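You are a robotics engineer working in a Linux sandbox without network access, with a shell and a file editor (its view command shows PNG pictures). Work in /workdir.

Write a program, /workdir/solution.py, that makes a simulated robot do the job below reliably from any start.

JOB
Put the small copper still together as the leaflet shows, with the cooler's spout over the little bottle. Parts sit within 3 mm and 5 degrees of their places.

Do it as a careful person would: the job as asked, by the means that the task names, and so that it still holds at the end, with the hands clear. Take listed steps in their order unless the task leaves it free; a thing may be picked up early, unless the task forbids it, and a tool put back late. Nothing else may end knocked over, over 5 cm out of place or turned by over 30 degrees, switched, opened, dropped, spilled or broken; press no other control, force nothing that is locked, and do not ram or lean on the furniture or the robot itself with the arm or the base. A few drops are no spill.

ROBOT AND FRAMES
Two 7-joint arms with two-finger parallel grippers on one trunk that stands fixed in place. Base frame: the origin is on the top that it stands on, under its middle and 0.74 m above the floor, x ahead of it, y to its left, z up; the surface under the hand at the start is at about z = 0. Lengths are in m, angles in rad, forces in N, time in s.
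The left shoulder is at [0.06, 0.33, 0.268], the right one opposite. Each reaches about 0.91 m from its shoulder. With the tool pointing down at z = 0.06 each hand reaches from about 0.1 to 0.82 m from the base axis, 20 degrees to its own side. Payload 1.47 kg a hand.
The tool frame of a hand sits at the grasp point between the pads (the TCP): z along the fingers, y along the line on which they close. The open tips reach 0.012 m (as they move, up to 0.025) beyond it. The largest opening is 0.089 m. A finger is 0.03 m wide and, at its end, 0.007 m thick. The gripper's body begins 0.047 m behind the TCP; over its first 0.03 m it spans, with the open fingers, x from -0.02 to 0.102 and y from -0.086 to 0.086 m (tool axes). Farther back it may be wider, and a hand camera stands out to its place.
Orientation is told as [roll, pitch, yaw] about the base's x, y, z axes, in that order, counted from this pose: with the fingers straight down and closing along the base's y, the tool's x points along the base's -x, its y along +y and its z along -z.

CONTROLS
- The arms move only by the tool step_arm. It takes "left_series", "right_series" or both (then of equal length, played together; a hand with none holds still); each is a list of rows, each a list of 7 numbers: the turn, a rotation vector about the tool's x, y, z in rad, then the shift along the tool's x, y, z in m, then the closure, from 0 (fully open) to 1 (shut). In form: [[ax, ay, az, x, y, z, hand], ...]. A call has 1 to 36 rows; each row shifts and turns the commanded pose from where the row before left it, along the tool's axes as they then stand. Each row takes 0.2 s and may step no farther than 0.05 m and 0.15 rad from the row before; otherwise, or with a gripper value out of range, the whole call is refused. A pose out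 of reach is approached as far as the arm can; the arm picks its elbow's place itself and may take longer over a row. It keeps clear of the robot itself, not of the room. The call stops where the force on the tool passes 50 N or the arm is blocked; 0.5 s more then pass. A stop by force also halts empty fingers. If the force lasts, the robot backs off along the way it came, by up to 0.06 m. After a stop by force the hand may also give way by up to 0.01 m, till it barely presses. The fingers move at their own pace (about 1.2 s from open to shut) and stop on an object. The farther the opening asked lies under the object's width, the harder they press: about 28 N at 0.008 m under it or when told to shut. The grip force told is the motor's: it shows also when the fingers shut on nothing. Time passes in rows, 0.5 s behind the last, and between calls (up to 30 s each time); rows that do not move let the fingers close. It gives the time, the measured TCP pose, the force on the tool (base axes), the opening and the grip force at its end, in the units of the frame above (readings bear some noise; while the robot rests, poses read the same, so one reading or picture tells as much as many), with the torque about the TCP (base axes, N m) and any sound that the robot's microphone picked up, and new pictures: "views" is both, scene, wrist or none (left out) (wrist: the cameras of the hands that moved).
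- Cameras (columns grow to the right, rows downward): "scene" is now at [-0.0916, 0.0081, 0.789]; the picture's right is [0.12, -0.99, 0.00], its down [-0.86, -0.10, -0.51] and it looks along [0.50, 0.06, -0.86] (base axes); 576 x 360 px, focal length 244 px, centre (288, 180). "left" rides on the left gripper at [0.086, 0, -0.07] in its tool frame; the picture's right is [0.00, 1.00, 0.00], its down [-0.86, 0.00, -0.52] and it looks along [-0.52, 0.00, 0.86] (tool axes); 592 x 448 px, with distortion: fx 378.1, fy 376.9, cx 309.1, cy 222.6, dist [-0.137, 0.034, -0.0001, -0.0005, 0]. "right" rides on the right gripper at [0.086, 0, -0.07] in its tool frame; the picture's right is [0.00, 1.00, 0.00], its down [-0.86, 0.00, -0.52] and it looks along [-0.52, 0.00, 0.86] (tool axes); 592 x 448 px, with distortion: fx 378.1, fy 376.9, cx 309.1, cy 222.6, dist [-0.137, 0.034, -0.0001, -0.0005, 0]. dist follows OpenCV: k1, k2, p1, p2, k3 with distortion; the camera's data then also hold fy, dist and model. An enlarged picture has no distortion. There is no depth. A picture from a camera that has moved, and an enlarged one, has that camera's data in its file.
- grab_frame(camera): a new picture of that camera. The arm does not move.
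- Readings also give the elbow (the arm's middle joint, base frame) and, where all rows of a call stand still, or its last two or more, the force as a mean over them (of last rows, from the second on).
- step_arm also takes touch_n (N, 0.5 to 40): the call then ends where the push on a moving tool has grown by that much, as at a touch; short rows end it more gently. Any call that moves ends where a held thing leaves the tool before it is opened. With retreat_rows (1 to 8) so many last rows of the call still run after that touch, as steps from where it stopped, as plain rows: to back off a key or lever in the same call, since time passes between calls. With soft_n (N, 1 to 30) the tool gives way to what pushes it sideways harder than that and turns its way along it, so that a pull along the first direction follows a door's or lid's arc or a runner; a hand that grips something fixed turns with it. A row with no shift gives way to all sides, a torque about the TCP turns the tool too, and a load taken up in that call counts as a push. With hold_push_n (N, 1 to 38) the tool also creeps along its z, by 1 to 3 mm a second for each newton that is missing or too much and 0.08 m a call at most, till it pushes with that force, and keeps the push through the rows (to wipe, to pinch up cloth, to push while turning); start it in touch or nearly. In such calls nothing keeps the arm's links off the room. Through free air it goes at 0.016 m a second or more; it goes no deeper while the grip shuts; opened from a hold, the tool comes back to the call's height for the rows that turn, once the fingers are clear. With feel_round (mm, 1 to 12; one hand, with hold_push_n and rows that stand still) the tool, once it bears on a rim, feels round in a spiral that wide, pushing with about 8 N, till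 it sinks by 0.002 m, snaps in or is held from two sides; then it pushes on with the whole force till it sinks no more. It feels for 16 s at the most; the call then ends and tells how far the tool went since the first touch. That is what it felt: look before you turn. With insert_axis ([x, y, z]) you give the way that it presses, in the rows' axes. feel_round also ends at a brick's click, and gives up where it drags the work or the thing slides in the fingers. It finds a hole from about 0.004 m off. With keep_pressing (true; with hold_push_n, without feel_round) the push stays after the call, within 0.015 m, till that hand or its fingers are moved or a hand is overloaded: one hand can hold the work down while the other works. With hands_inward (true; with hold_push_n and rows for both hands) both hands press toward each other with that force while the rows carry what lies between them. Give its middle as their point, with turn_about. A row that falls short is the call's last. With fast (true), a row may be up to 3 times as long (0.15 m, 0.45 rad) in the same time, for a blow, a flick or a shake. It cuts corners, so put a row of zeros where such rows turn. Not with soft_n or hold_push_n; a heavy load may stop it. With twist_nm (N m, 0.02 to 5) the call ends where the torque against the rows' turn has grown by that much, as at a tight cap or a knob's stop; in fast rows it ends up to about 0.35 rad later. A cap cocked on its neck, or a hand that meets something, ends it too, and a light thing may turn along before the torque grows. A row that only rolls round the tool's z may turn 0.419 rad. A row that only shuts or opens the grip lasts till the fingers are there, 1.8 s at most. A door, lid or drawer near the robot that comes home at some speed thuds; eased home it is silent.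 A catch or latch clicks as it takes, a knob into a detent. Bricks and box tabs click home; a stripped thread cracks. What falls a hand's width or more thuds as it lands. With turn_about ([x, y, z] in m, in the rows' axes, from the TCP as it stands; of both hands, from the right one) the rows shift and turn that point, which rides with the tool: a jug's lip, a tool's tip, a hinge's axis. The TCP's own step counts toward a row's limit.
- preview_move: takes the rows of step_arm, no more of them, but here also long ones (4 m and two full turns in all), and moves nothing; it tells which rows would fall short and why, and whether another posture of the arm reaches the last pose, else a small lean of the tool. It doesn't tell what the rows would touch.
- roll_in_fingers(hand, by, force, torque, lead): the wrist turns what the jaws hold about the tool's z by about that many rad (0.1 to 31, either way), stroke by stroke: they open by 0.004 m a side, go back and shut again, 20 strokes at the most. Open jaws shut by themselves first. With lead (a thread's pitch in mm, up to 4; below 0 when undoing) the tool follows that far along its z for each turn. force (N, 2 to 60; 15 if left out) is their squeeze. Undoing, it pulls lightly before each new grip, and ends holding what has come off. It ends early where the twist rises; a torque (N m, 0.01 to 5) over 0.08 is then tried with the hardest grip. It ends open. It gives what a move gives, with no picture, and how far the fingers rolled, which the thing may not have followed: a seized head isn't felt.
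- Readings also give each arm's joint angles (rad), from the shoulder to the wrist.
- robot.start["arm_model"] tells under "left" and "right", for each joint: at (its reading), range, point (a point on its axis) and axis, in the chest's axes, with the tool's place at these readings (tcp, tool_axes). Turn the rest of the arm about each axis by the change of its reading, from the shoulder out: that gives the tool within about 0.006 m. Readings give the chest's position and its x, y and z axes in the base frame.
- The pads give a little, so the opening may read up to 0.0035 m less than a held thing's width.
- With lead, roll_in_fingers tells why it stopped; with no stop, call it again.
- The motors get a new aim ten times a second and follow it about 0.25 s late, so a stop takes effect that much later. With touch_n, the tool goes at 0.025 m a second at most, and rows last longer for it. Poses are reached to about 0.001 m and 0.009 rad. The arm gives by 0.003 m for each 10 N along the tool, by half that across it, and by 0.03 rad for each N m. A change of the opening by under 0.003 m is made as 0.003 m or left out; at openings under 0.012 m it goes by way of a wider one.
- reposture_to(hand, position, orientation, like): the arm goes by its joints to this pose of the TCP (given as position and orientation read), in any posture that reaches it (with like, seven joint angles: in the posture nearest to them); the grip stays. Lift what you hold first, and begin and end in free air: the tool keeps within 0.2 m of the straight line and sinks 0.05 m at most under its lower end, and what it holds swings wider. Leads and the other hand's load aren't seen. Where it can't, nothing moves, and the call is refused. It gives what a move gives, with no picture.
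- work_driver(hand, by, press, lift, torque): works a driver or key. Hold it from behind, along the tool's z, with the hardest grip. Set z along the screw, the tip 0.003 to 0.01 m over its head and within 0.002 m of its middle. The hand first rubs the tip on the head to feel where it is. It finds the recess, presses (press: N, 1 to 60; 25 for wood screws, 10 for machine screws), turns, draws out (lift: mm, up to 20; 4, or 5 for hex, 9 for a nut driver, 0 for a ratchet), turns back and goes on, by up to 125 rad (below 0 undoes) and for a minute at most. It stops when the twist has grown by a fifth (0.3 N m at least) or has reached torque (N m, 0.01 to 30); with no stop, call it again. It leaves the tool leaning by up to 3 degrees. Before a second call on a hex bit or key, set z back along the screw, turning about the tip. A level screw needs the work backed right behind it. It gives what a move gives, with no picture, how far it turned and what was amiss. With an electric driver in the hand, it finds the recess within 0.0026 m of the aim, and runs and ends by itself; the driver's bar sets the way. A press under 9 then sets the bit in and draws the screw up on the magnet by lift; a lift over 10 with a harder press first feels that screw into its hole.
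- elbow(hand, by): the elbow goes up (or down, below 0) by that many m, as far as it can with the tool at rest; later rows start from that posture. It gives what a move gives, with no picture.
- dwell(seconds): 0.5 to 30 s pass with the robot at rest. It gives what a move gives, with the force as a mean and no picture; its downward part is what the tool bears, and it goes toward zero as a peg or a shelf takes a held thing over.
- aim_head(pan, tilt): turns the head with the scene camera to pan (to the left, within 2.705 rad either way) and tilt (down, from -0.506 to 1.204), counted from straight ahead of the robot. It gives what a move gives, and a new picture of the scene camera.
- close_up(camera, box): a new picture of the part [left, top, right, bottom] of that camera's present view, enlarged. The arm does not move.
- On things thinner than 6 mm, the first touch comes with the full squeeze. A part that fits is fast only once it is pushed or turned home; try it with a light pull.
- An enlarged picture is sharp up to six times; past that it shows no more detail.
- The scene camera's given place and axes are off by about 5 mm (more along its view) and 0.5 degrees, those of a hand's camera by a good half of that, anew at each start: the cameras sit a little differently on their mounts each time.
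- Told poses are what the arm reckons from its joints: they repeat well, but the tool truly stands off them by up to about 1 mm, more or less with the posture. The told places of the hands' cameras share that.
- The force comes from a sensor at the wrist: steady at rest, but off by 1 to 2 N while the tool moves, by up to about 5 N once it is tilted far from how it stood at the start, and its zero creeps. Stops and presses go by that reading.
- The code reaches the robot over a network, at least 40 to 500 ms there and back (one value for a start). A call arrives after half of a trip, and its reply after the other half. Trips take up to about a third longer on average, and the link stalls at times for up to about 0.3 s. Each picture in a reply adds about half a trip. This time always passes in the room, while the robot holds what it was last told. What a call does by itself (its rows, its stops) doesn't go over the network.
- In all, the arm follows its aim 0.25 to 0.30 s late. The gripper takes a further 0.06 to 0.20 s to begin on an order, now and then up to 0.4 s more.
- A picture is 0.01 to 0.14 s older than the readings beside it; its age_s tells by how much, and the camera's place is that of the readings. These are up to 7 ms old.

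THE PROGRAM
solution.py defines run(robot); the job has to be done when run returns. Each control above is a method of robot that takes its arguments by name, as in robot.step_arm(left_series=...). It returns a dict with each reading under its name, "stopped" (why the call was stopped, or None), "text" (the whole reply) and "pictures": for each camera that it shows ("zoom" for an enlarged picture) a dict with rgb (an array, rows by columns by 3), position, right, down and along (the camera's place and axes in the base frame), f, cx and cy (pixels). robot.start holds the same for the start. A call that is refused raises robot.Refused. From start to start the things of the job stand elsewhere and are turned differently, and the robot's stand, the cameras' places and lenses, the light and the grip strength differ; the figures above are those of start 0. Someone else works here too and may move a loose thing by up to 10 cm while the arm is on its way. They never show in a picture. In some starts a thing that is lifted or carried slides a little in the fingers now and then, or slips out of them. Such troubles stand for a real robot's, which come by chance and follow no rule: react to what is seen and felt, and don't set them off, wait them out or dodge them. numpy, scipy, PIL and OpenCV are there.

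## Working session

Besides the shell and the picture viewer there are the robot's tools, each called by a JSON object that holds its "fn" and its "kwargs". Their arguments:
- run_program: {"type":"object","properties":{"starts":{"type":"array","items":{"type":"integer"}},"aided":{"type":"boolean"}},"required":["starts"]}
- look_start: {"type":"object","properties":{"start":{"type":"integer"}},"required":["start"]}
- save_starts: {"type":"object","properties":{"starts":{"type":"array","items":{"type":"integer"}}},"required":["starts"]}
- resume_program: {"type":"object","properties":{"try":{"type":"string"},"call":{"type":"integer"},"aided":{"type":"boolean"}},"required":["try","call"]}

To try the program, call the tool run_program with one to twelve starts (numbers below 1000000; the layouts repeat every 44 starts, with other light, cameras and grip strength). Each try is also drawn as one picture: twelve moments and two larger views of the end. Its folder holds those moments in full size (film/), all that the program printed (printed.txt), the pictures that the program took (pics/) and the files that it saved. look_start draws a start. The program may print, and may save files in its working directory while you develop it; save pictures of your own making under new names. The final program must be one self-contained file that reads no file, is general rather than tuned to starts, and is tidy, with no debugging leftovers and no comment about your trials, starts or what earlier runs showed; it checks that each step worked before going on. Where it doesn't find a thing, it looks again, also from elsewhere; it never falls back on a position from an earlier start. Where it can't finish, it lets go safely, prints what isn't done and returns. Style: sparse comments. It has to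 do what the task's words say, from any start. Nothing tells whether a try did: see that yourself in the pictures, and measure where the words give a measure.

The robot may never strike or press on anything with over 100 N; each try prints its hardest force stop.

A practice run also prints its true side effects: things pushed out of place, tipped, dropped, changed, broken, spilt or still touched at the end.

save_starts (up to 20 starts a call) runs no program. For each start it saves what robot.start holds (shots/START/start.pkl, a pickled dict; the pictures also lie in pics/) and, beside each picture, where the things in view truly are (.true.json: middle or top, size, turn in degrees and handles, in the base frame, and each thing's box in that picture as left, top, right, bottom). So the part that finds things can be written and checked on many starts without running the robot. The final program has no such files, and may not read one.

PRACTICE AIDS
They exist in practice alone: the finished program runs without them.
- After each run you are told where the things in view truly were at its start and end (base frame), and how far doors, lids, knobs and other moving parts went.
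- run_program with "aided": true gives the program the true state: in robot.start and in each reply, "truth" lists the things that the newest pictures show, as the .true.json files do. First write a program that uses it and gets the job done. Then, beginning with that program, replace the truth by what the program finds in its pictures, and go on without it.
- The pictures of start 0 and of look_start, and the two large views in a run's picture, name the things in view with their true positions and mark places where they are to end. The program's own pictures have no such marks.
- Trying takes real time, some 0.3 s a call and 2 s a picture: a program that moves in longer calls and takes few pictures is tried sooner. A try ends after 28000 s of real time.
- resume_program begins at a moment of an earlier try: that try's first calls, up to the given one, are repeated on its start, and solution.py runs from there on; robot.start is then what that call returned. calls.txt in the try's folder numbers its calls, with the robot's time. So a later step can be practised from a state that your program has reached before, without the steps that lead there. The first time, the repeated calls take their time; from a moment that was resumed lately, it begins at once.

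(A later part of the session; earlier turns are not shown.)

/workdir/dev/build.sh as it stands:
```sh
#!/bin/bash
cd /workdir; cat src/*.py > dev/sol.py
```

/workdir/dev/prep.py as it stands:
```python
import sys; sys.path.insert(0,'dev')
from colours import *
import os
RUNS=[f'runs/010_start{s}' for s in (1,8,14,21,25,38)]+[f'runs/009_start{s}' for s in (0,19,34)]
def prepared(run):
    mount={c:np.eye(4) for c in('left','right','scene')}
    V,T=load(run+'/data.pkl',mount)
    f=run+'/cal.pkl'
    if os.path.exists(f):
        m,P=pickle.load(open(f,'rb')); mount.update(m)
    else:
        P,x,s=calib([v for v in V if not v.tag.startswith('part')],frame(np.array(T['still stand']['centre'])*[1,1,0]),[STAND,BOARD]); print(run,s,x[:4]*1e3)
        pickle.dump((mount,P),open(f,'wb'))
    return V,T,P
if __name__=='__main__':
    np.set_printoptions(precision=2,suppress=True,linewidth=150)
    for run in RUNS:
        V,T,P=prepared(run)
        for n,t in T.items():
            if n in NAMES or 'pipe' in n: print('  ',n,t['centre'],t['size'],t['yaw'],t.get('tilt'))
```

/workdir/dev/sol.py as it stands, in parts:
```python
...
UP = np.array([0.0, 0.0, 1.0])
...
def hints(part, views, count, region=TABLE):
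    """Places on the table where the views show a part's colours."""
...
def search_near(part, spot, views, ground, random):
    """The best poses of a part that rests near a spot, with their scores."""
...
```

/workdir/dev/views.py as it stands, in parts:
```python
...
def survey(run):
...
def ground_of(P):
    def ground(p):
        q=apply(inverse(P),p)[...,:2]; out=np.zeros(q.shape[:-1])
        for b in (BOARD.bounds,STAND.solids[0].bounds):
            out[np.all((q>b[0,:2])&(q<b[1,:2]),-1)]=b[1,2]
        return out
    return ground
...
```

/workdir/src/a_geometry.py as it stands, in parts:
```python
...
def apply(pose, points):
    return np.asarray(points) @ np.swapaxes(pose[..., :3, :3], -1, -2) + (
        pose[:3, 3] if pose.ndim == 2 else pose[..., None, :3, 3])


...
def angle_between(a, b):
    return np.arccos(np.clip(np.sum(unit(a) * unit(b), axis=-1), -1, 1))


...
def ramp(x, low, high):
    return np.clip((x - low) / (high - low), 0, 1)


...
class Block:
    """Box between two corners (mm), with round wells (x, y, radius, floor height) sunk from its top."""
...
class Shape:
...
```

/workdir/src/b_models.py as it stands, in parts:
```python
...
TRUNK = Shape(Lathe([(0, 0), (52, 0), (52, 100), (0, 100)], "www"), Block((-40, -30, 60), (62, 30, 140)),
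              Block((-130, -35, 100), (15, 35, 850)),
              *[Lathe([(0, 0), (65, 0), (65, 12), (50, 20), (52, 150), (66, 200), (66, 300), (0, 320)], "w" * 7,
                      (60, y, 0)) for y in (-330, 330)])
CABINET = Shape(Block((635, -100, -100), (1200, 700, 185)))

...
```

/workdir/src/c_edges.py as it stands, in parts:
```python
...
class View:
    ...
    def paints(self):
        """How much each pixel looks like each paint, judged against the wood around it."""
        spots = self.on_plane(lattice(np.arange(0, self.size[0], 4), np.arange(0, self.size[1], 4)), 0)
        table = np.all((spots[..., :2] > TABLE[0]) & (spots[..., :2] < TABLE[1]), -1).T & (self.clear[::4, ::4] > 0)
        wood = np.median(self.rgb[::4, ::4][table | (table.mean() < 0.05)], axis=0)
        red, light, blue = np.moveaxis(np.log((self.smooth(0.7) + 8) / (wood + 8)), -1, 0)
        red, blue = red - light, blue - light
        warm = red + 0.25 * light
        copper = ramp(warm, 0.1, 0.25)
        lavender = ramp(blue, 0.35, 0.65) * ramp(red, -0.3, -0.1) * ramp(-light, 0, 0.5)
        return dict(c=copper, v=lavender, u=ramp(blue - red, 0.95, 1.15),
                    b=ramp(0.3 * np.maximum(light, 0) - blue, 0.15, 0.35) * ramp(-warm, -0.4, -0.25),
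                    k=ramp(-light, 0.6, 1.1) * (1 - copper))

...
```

View /tmp/a.png

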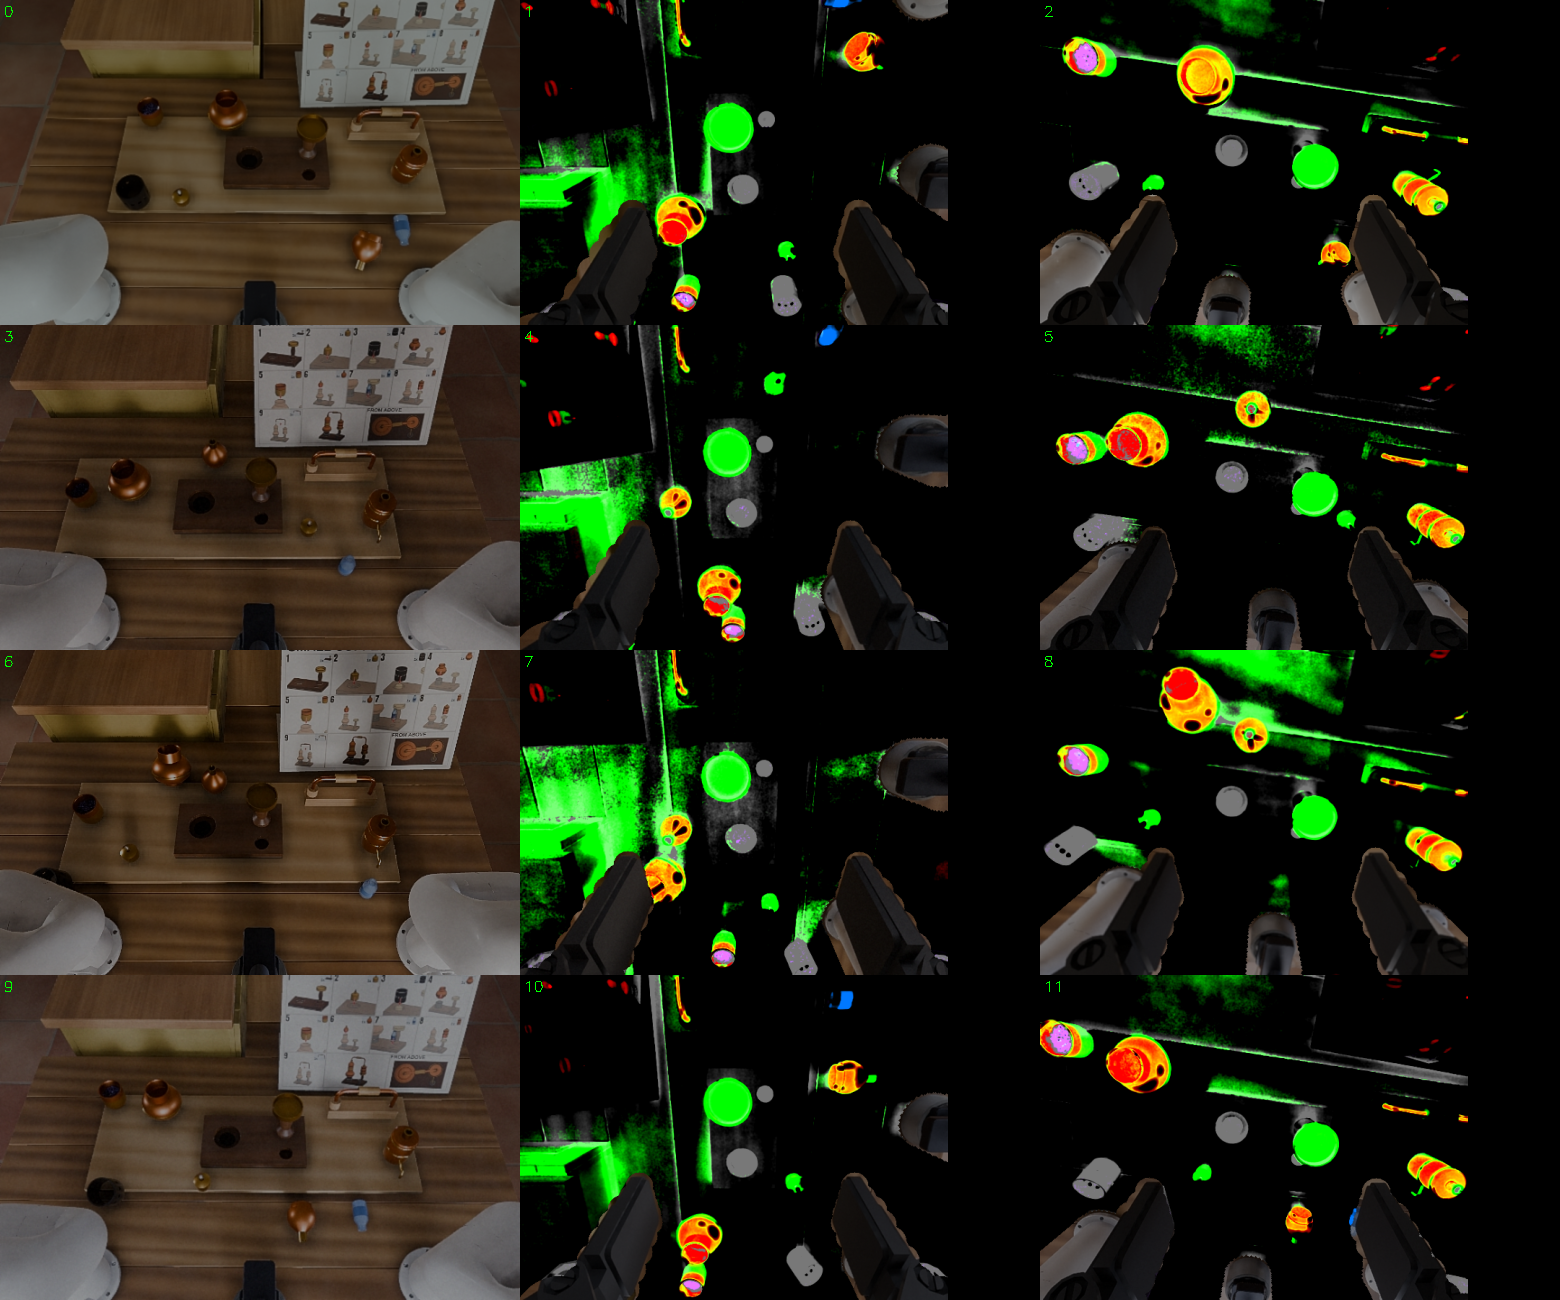

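```bash
cd /workdir && python3 - <<'E'
s=open('src/b_models.py').read()
s=s.replace('''              Block((-130, -35, 100), (15, 35, 850)),
''','')
s=s.replace('CABINET = ','MAST = Shape(Block((-130, -35, 100), (15, 35, 850)))\nCABINET = ')
open('src/b_models.py','w').write(s)
s=open('src/c_edges.py').read()
s=s.replace("ramp(0.3 * np.maximum(light, 0) - blue, 0.15, 0.35) * ramp(-warm, -0.4, -0.25)","ramp(0.3 * light - blue, 0.1, 0.3) * ramp(-warm, -0.35, -0.2)")
open('src/c_edges.py','w').write(s)
E
bash dev/build.sh
cat > dev/find1.py <<'E'
import sys; sys.path.insert(0,'dev')
from views import *
rng=np.random.default_rng(0)
for run in [RUNS[int(a)] for a in sys.argv[1:]] or RUNS:
    W,T,P=survey(run); g=ground_of(P); print(run,len(W)); t0=time.time()
    for n,part in NAMES.items():
        t=T[n]; out=[]
        for spot in hints(part,W,5):
            poses,sc=search_near(part,spot,W,g,rng)
            c=apply(poses[0],part.body.middle); tilt=np.degrees(angle_between(poses[:,:3,2],UP))
            d=np.linalg.norm(c-t['centre'])*1e3
            out.append('%s%.2f'%('*' if d<25 else '',sc[0])+(' d%.0f tilt %.0f/%d alt %.2f'%(d,tilt[0],t['tilt'],max([s for p,s in zip(poses,sc) if angle_between(p[:3,2],poses[0][:3,2])>.4]+[0])) if d<25 else ''))
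        print('  %-7s'%part.name,' | '.join(out))
    print(time.time()-t0)
E
python3 dev/find1.py 0 3 5
```

```text
runs/010_start1 9
  burner  0.50 | 0.39 | 0.51 | 0.38 | *0.82 d1 tilt 1/0 alt 0.71
  drum    *1.20 d1 tilt 179/0 alt 1.20 | 0.50 | 0.53 | 0.31 | 0.31
  boiler  *0.89 d1 tilt 2/0 alt 0.78 | 0.14 | 0.31 | 0.51 | 0.26
  column  0.41 | 0.39 | 0.43 | 0.44 | *0.87 d1 tilt 2/0 alt 0.61
  head    0.61 | 0.51 | 0.15 | 0.19 | 0.11
  bottle  *1.14 d1 tilt 94/90 alt 0.85 | 0.49
  cooler  0.66 | *0.77 d18 tilt 1/0 alt 0.55 | 0.26 | 0.19 | 0.26
16.296789407730103
runs/010_start21 9
  burner  0.41 | 0.50 | 0.40 | *0.72 d1 tilt 3/0 alt 0.64 | 0.55
  drum    *1.04 d1 tilt 22/21 alt 0.82 | 0.45 | 0.46 | 0.77 | 0.75
  boiler  *0.86 d2 tilt 1/0 alt 0.72 | 0.29 | 0.52 | 0.14 | 0.13
  column  0.36 | 0.37 | 0.49 | 0.54 | 0.46
  head    0.64 | 0.59 | 0.09 | 0.15 | 0.11
  bottle  *0.87 d1 tilt 93/90 alt 0.59
  cooler  0.61 | 0.27 | *0.76 d17 tilt 1/0 alt 0.57 | 0.17 | 0.29
13.497453451156616
runs/010_start38 9
  burner  *0.90 d1 tilt 28/29 alt 0.83 | 0.39 | 0.52 | 0.34 | 0.54
  drum    *1.15 d2 tilt 165/15 alt 1.10 | 0.49 | 0.55 | 0.72 | 0.45
  boiler  0.25 | *0.97 d1 tilt 2/0 alt 0.76 | 0.11 | 0.47 | 0.13
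  column  0.36 | 0.71 | *0.94 d1 tilt 1/0 alt 0.62 | 0.45 | 0.34
  head    0.61 | 0.12 | 0.56 | 0.02 | 0.11
  bottle  *1.21 d1 tilt 95/90 alt 0.83 | 0.51 | 0.33
  cooler  0.72 | 0.24 | 0.05 | *0.84 d18 tilt 88/90 alt 0.67 | 0.27
14.64497995376587
```

```bash
cd /workdir && cat > dev/find1.py <<'E'
import sys; sys.path.insert(0,'dev')
from views import *
rng=np.random.default_rng(0)
for run in [RUNS[int(a)] for a in sys.argv[1:]] or RUNS:
    W,T,P=survey(run); g=ground_of(P); print(run,len(W)); t0=time.time()
    for v in W: v.masks.append((Shape(STAND.solids[1]),P))
    for n,part in NAMES.items():
        t=T[n]; out=[]
        for spot in hints(part,W,8):
            poses,sc=search_near(part,spot,W,g,rng)
            c=apply(poses[0],part.body.middle); tilt=np.degrees(angle_between(poses[:,:3,2],UP))
            d=np.linalg.norm(c-t['centre'])*1e3
            out.append('%s%.2f'%('*' if d<25 else '',sc[0])+(' d%.0f tilt %.0f/%d alt %.2f'%(d,tilt[0],t['tilt'],max([s for p,s in zip(poses,sc) if angle_between(p[:3,2],poses[0][:3,2])>.4]+[0])) if d<25 else ''))
        print('  %-7s'%part.name,' | '.join(out))
    print(time.time()-t0)
E
export OMP_NUM_THREADS=1; (python3 dev/find1.py 0 1 2 3 > /tmp/o1 &  python3 dev/find1.py 4 6 7 8 > /tmp/o2; wait); cat /tmp/o1 /tmp/o2
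```

```text
runs/010_start1 9
  burner  0.49 | 0.51 | 0.40 | *0.83 d1 tilt 3/0 alt 0.71 | 0.55 | 0.39 | 0.38 | 0.40
  drum    *1.20 d1 tilt 178/0 alt 1.20 | 0.49 | 0.54 | 0.34 | 0.31 | 0.39 | 0.55 | 0.51
  boiler  *0.90 d1 tilt 2/0 alt 0.77 | 0.13 | 0.34 | 0.52 | 0.39 | 0.26 | 0.17 | 0.50
  column  0.41 | 0.40 | 0.48 | 0.44 | *0.87 d1 tilt 2/0 alt 0.61 | 0.50 | 0.29 | 0.32
  head    0.60 | 0.54 | 0.27 | 0.19 | 0.01 | -0.04 | *0.86 d1 tilt 116/115 alt 0.70 | 0.01
  bottle  *1.13 d0 tilt 94/90 alt 0.74 | 0.49
  cooler  0.66 | *0.77 d17 tilt 1/0 alt 0.57 | 0.24 | 0.20 | 0.09 | 0.09 | 0.55 | 0.45
21.090129375457764
runs/010_start8 9
  burner  *0.83 d1 tilt 5/0 alt 0.75 | 0.54 | 0.58 | 0.60 | 0.53 | 0.43 | 0.35 | 0.54
  drum    *0.98 d1 tilt 1/0 alt 0.96 | 0.49 | 0.56 | 0.49 | 0.41 | 0.28 | 0.51 | 0.55
  boiler  0.20 | 0.22 | *0.94 d1 tilt 0/0 alt 0.76 | 0.13 | 0.49 | 0.34 | 0.55 | 0.17
  column  0.39 | 0.41 | 0.58 | 0.47 | 0.44 | 0.45 | *0.85 d1 tilt 2/0 alt 0.61 | 0.59
  head    0.57 | 0.53 | 0.09 | 0.19 | *0.87 d0 tilt 1/0 alt 0.65 | 0.16 | -0.01 | 0.00
  bottle  *0.86 d0 tilt 1/0 alt 0.65 | 0.48
  cooler  0.67 | 0.18 | 0.26 | *0.80 d17 tilt 1/0 alt 0.61 | 0.10 | 0.53 | 0.42 | 0.56
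23.816208600997925
runs/010_start14 9
  burner  *0.86 d0 tilt 2/0 alt 0.74 | 0.36 | 0.44 | 0.41 | 0.52 | 0.56 | 0.59 | 0.56
  drum    *1.12 d1 tilt 167/16 alt 1.11 | 0.52 | 0.59 | 0.80 | 0.50 | 0.38 | 0.39 | 0.32
  boiler  0.27 | 0.19 | 0.13 | 0.18 | 0.48 | *0.83 d1 tilt 25/25 alt 0.72 | 0.31 | 0.30
  column  0.42 | *0.92 d0 tilt 1/0 alt 0.67 | 0.38 | 0.51 | 0.39 | 0.41 | 0.57 | 0.59
  head    0.49 | 0.16 | 0.52 | 0.11 | 0.10 | 0.27 | *0.83 d1 tilt 1/0 alt 0.64 | 0.46
  bottle  *0.85 d1 tilt 1/0 alt 0.66 | 0.40 | 0.30 | 0.52
  cooler  0.29 | *0.73 d18 tilt 1/0 alt 0.55 | 0.57 | 0.17 | 0.22 | 0.17 | 0.15 | 0.49
25.354135990142822
runs/010_start21 9
  burner  0.51 | 0.39 | *0.74 d1 tilt 2/0 alt 0.66 | 0.55 | 0.39 | 0.42 | 0.33 | 0.39
  drum    *1.06 d1 tilt 160/21 alt 1.05 | 0.45 | 0.47 | 0.74 | 0.35 | 0.44 | 0.74 | 0.37
  boiler  *0.87 d1 tilt 1/0 alt 0.73 | 0.19 | 0.52 | 0.15 | 0.13 | 0.36 | 0.32 | 0.17
  column  0.36 | 0.38 | 0.49 | 0.54 | *0.82 d1 tilt 1/0 alt 0.56 | 0.34 | 0.35 | 0.33
  head    0.63 | 0.59 | 0.10 | 0.08 | *0.79 d1 tilt 86/90 alt 0.65 | 0.01 | 0.46 | 0.17
  bottle  *0.87 d1 tilt 93/90 alt 0.66
  cooler  0.61 | *0.77 d17 tilt 1/0 alt 0.56 | 0.27 | 0.17 | 0.06 | 0.48 | 0.42 | 0.17
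25.817577362060547
runs/010_start25 9
  burner  0.62 | 0.49 | *0.84 d2 tilt 2/0 alt 0.70 | 0.45 | 0.44 | 0.46 | 0.37 | 0.26
  drum    *0.94 d2 tilt 3/0 alt 0.88 | 0.48 | 0.43 | 0.61 | 0.31 | 0.48 | 0.36 | 0.34
  boiler  *0.94 d2 tilt 1/0 alt 0.73 | 0.20 | 0.21 | 0.50 | 0.21 | 0.34 | 0.44 | 0.32
  column  0.40 | 0.41 | 0.55 | 0.50 | 0.44 | *0.72 d3 tilt 89/89 alt 0.60 | 0.36 | 0.58
  head    0.60 | 0.54 | 0.09 | 0.18 | 0.32 | *0.96 d2 tilt 1/0 alt 0.66 | 0.05 | 0.67
  bottle  *0.75 d2 tilt 3/0 alt 0.60
  cooler  0.68 | *0.76 d17 tilt 1/0 alt 0.59 | 0.23 | 0.24 | 0.33 | 0.57 | 0.53 | 0.22
20.460855960845947
runs/009_start0 8
  burner  0.63 | 0.43 | *0.80 d1 tilt 90/90 alt 0.78 | 0.37 | 0.42 | 0.38 | 0.39 | 0.42
  drum    *1.15 d1 tilt 161/20 alt 1.14 | 0.50 | 0.50 | 0.47 | 0.23 | 0.32 | 0.48 | 0.39
  boiler  0.11 | 0.50 | *0.81 d1 tilt 29/29 alt 0.66 | 0.33 | 0.18 | 0.32 | 0.21 | 0.30
  column  0.41 | 0.40 | 0.46 | 0.53 | 0.33 | *0.90 d1 tilt 3/0 alt 0.70 | 0.29 | 0.41
  head    0.55 | 0.13 | 0.50 | 0.21 | *0.88 d1 tilt 1/0 alt 0.62 | 0.03 | 0.25 | 0.51
  bottle  *0.92 d2 tilt 85/90 alt 0.59
  cooler  *0.77 d18 tilt 1/0 alt 0.58 | 0.10 | 0.58 | 0.28 | 0.52 | 0.12 | 0.25 | 0.51
19.709726333618164
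runs/009_start19 8
  burner  0.55 | *0.86 d1 tilt 30/29 alt 0.78 | 0.44 | 0.58 | 0.52 | 0.57 | 0.42 | 0.36
  drum    *1.17 d2 tilt 156/25 alt 1.13 | 0.50 | 0.55 | 0.53 | 0.46 | 0.40 | 0.28 | 0.56
  boiler  0.16 | 0.33 | *0.96 d1 tilt 2/0 alt 0.79 | 0.16 | 0.51 | 0.41 | 0.34 | 0.50
  column  0.39 | 0.58 | 0.42 | 0.47 | 0.71 | *0.91 d1 tilt 2/0 alt 0.63 | 0.61 | 0.47
  head    0.62 | 0.55 | 0.25 | 0.12 | *0.92 d1 tilt 90/90 alt 0.75 | 0.09 | 0.21 | 0.04
  bottle  *0.90 d1 tilt 0/0 alt 0.73 | 0.25 | 0.41 | 0.53 | 0.31
  cooler  0.66 | 0.19 | 0.39 | *0.86 d17 tilt 0/0 alt 0.62 | 0.64 | 0.34 | 0.10 | 0.46
23.81783676147461
runs/009_start34 8
  burner  0.55 | 0.42 | *0.86 d1 tilt 4/0 alt 0.76 | 0.38 | 0.57 | 0.40 | 0.42 | 0.43
  drum    *1.17 d1 tilt 179/0 alt 1.14 | 0.48 | 0.54 | 0.34 | 0.87 | 0.46 | 0.37 | 0.50
  boiler  *0.89 d1 tilt 0/0 alt 0.75 | 0.09 | 0.27 | 0.47 | 0.41 | 0.33 | 0.11 | 0.60
  column  0.34 | 0.71 | 0.52 | 0.46 | *0.92 d2 tilt 2/0 alt 0.62 | 0.41 | 0.33 | 0.34
  head    0.61 | 0.57 | -0.03 | *0.93 d1 tilt 1/0 alt 0.65 | 0.18 | 0.15 | 0.50 | 0.18
  bottle  *0.97 d1 tilt 93/90 alt 0.76 | 0.50
  cooler  0.66 | *0.85 d17 tilt 88/90 alt 0.64 | 0.08 | 0.26 | 0.13 | 0.59 | 0.48 | 0.17
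23.08243751525879
```

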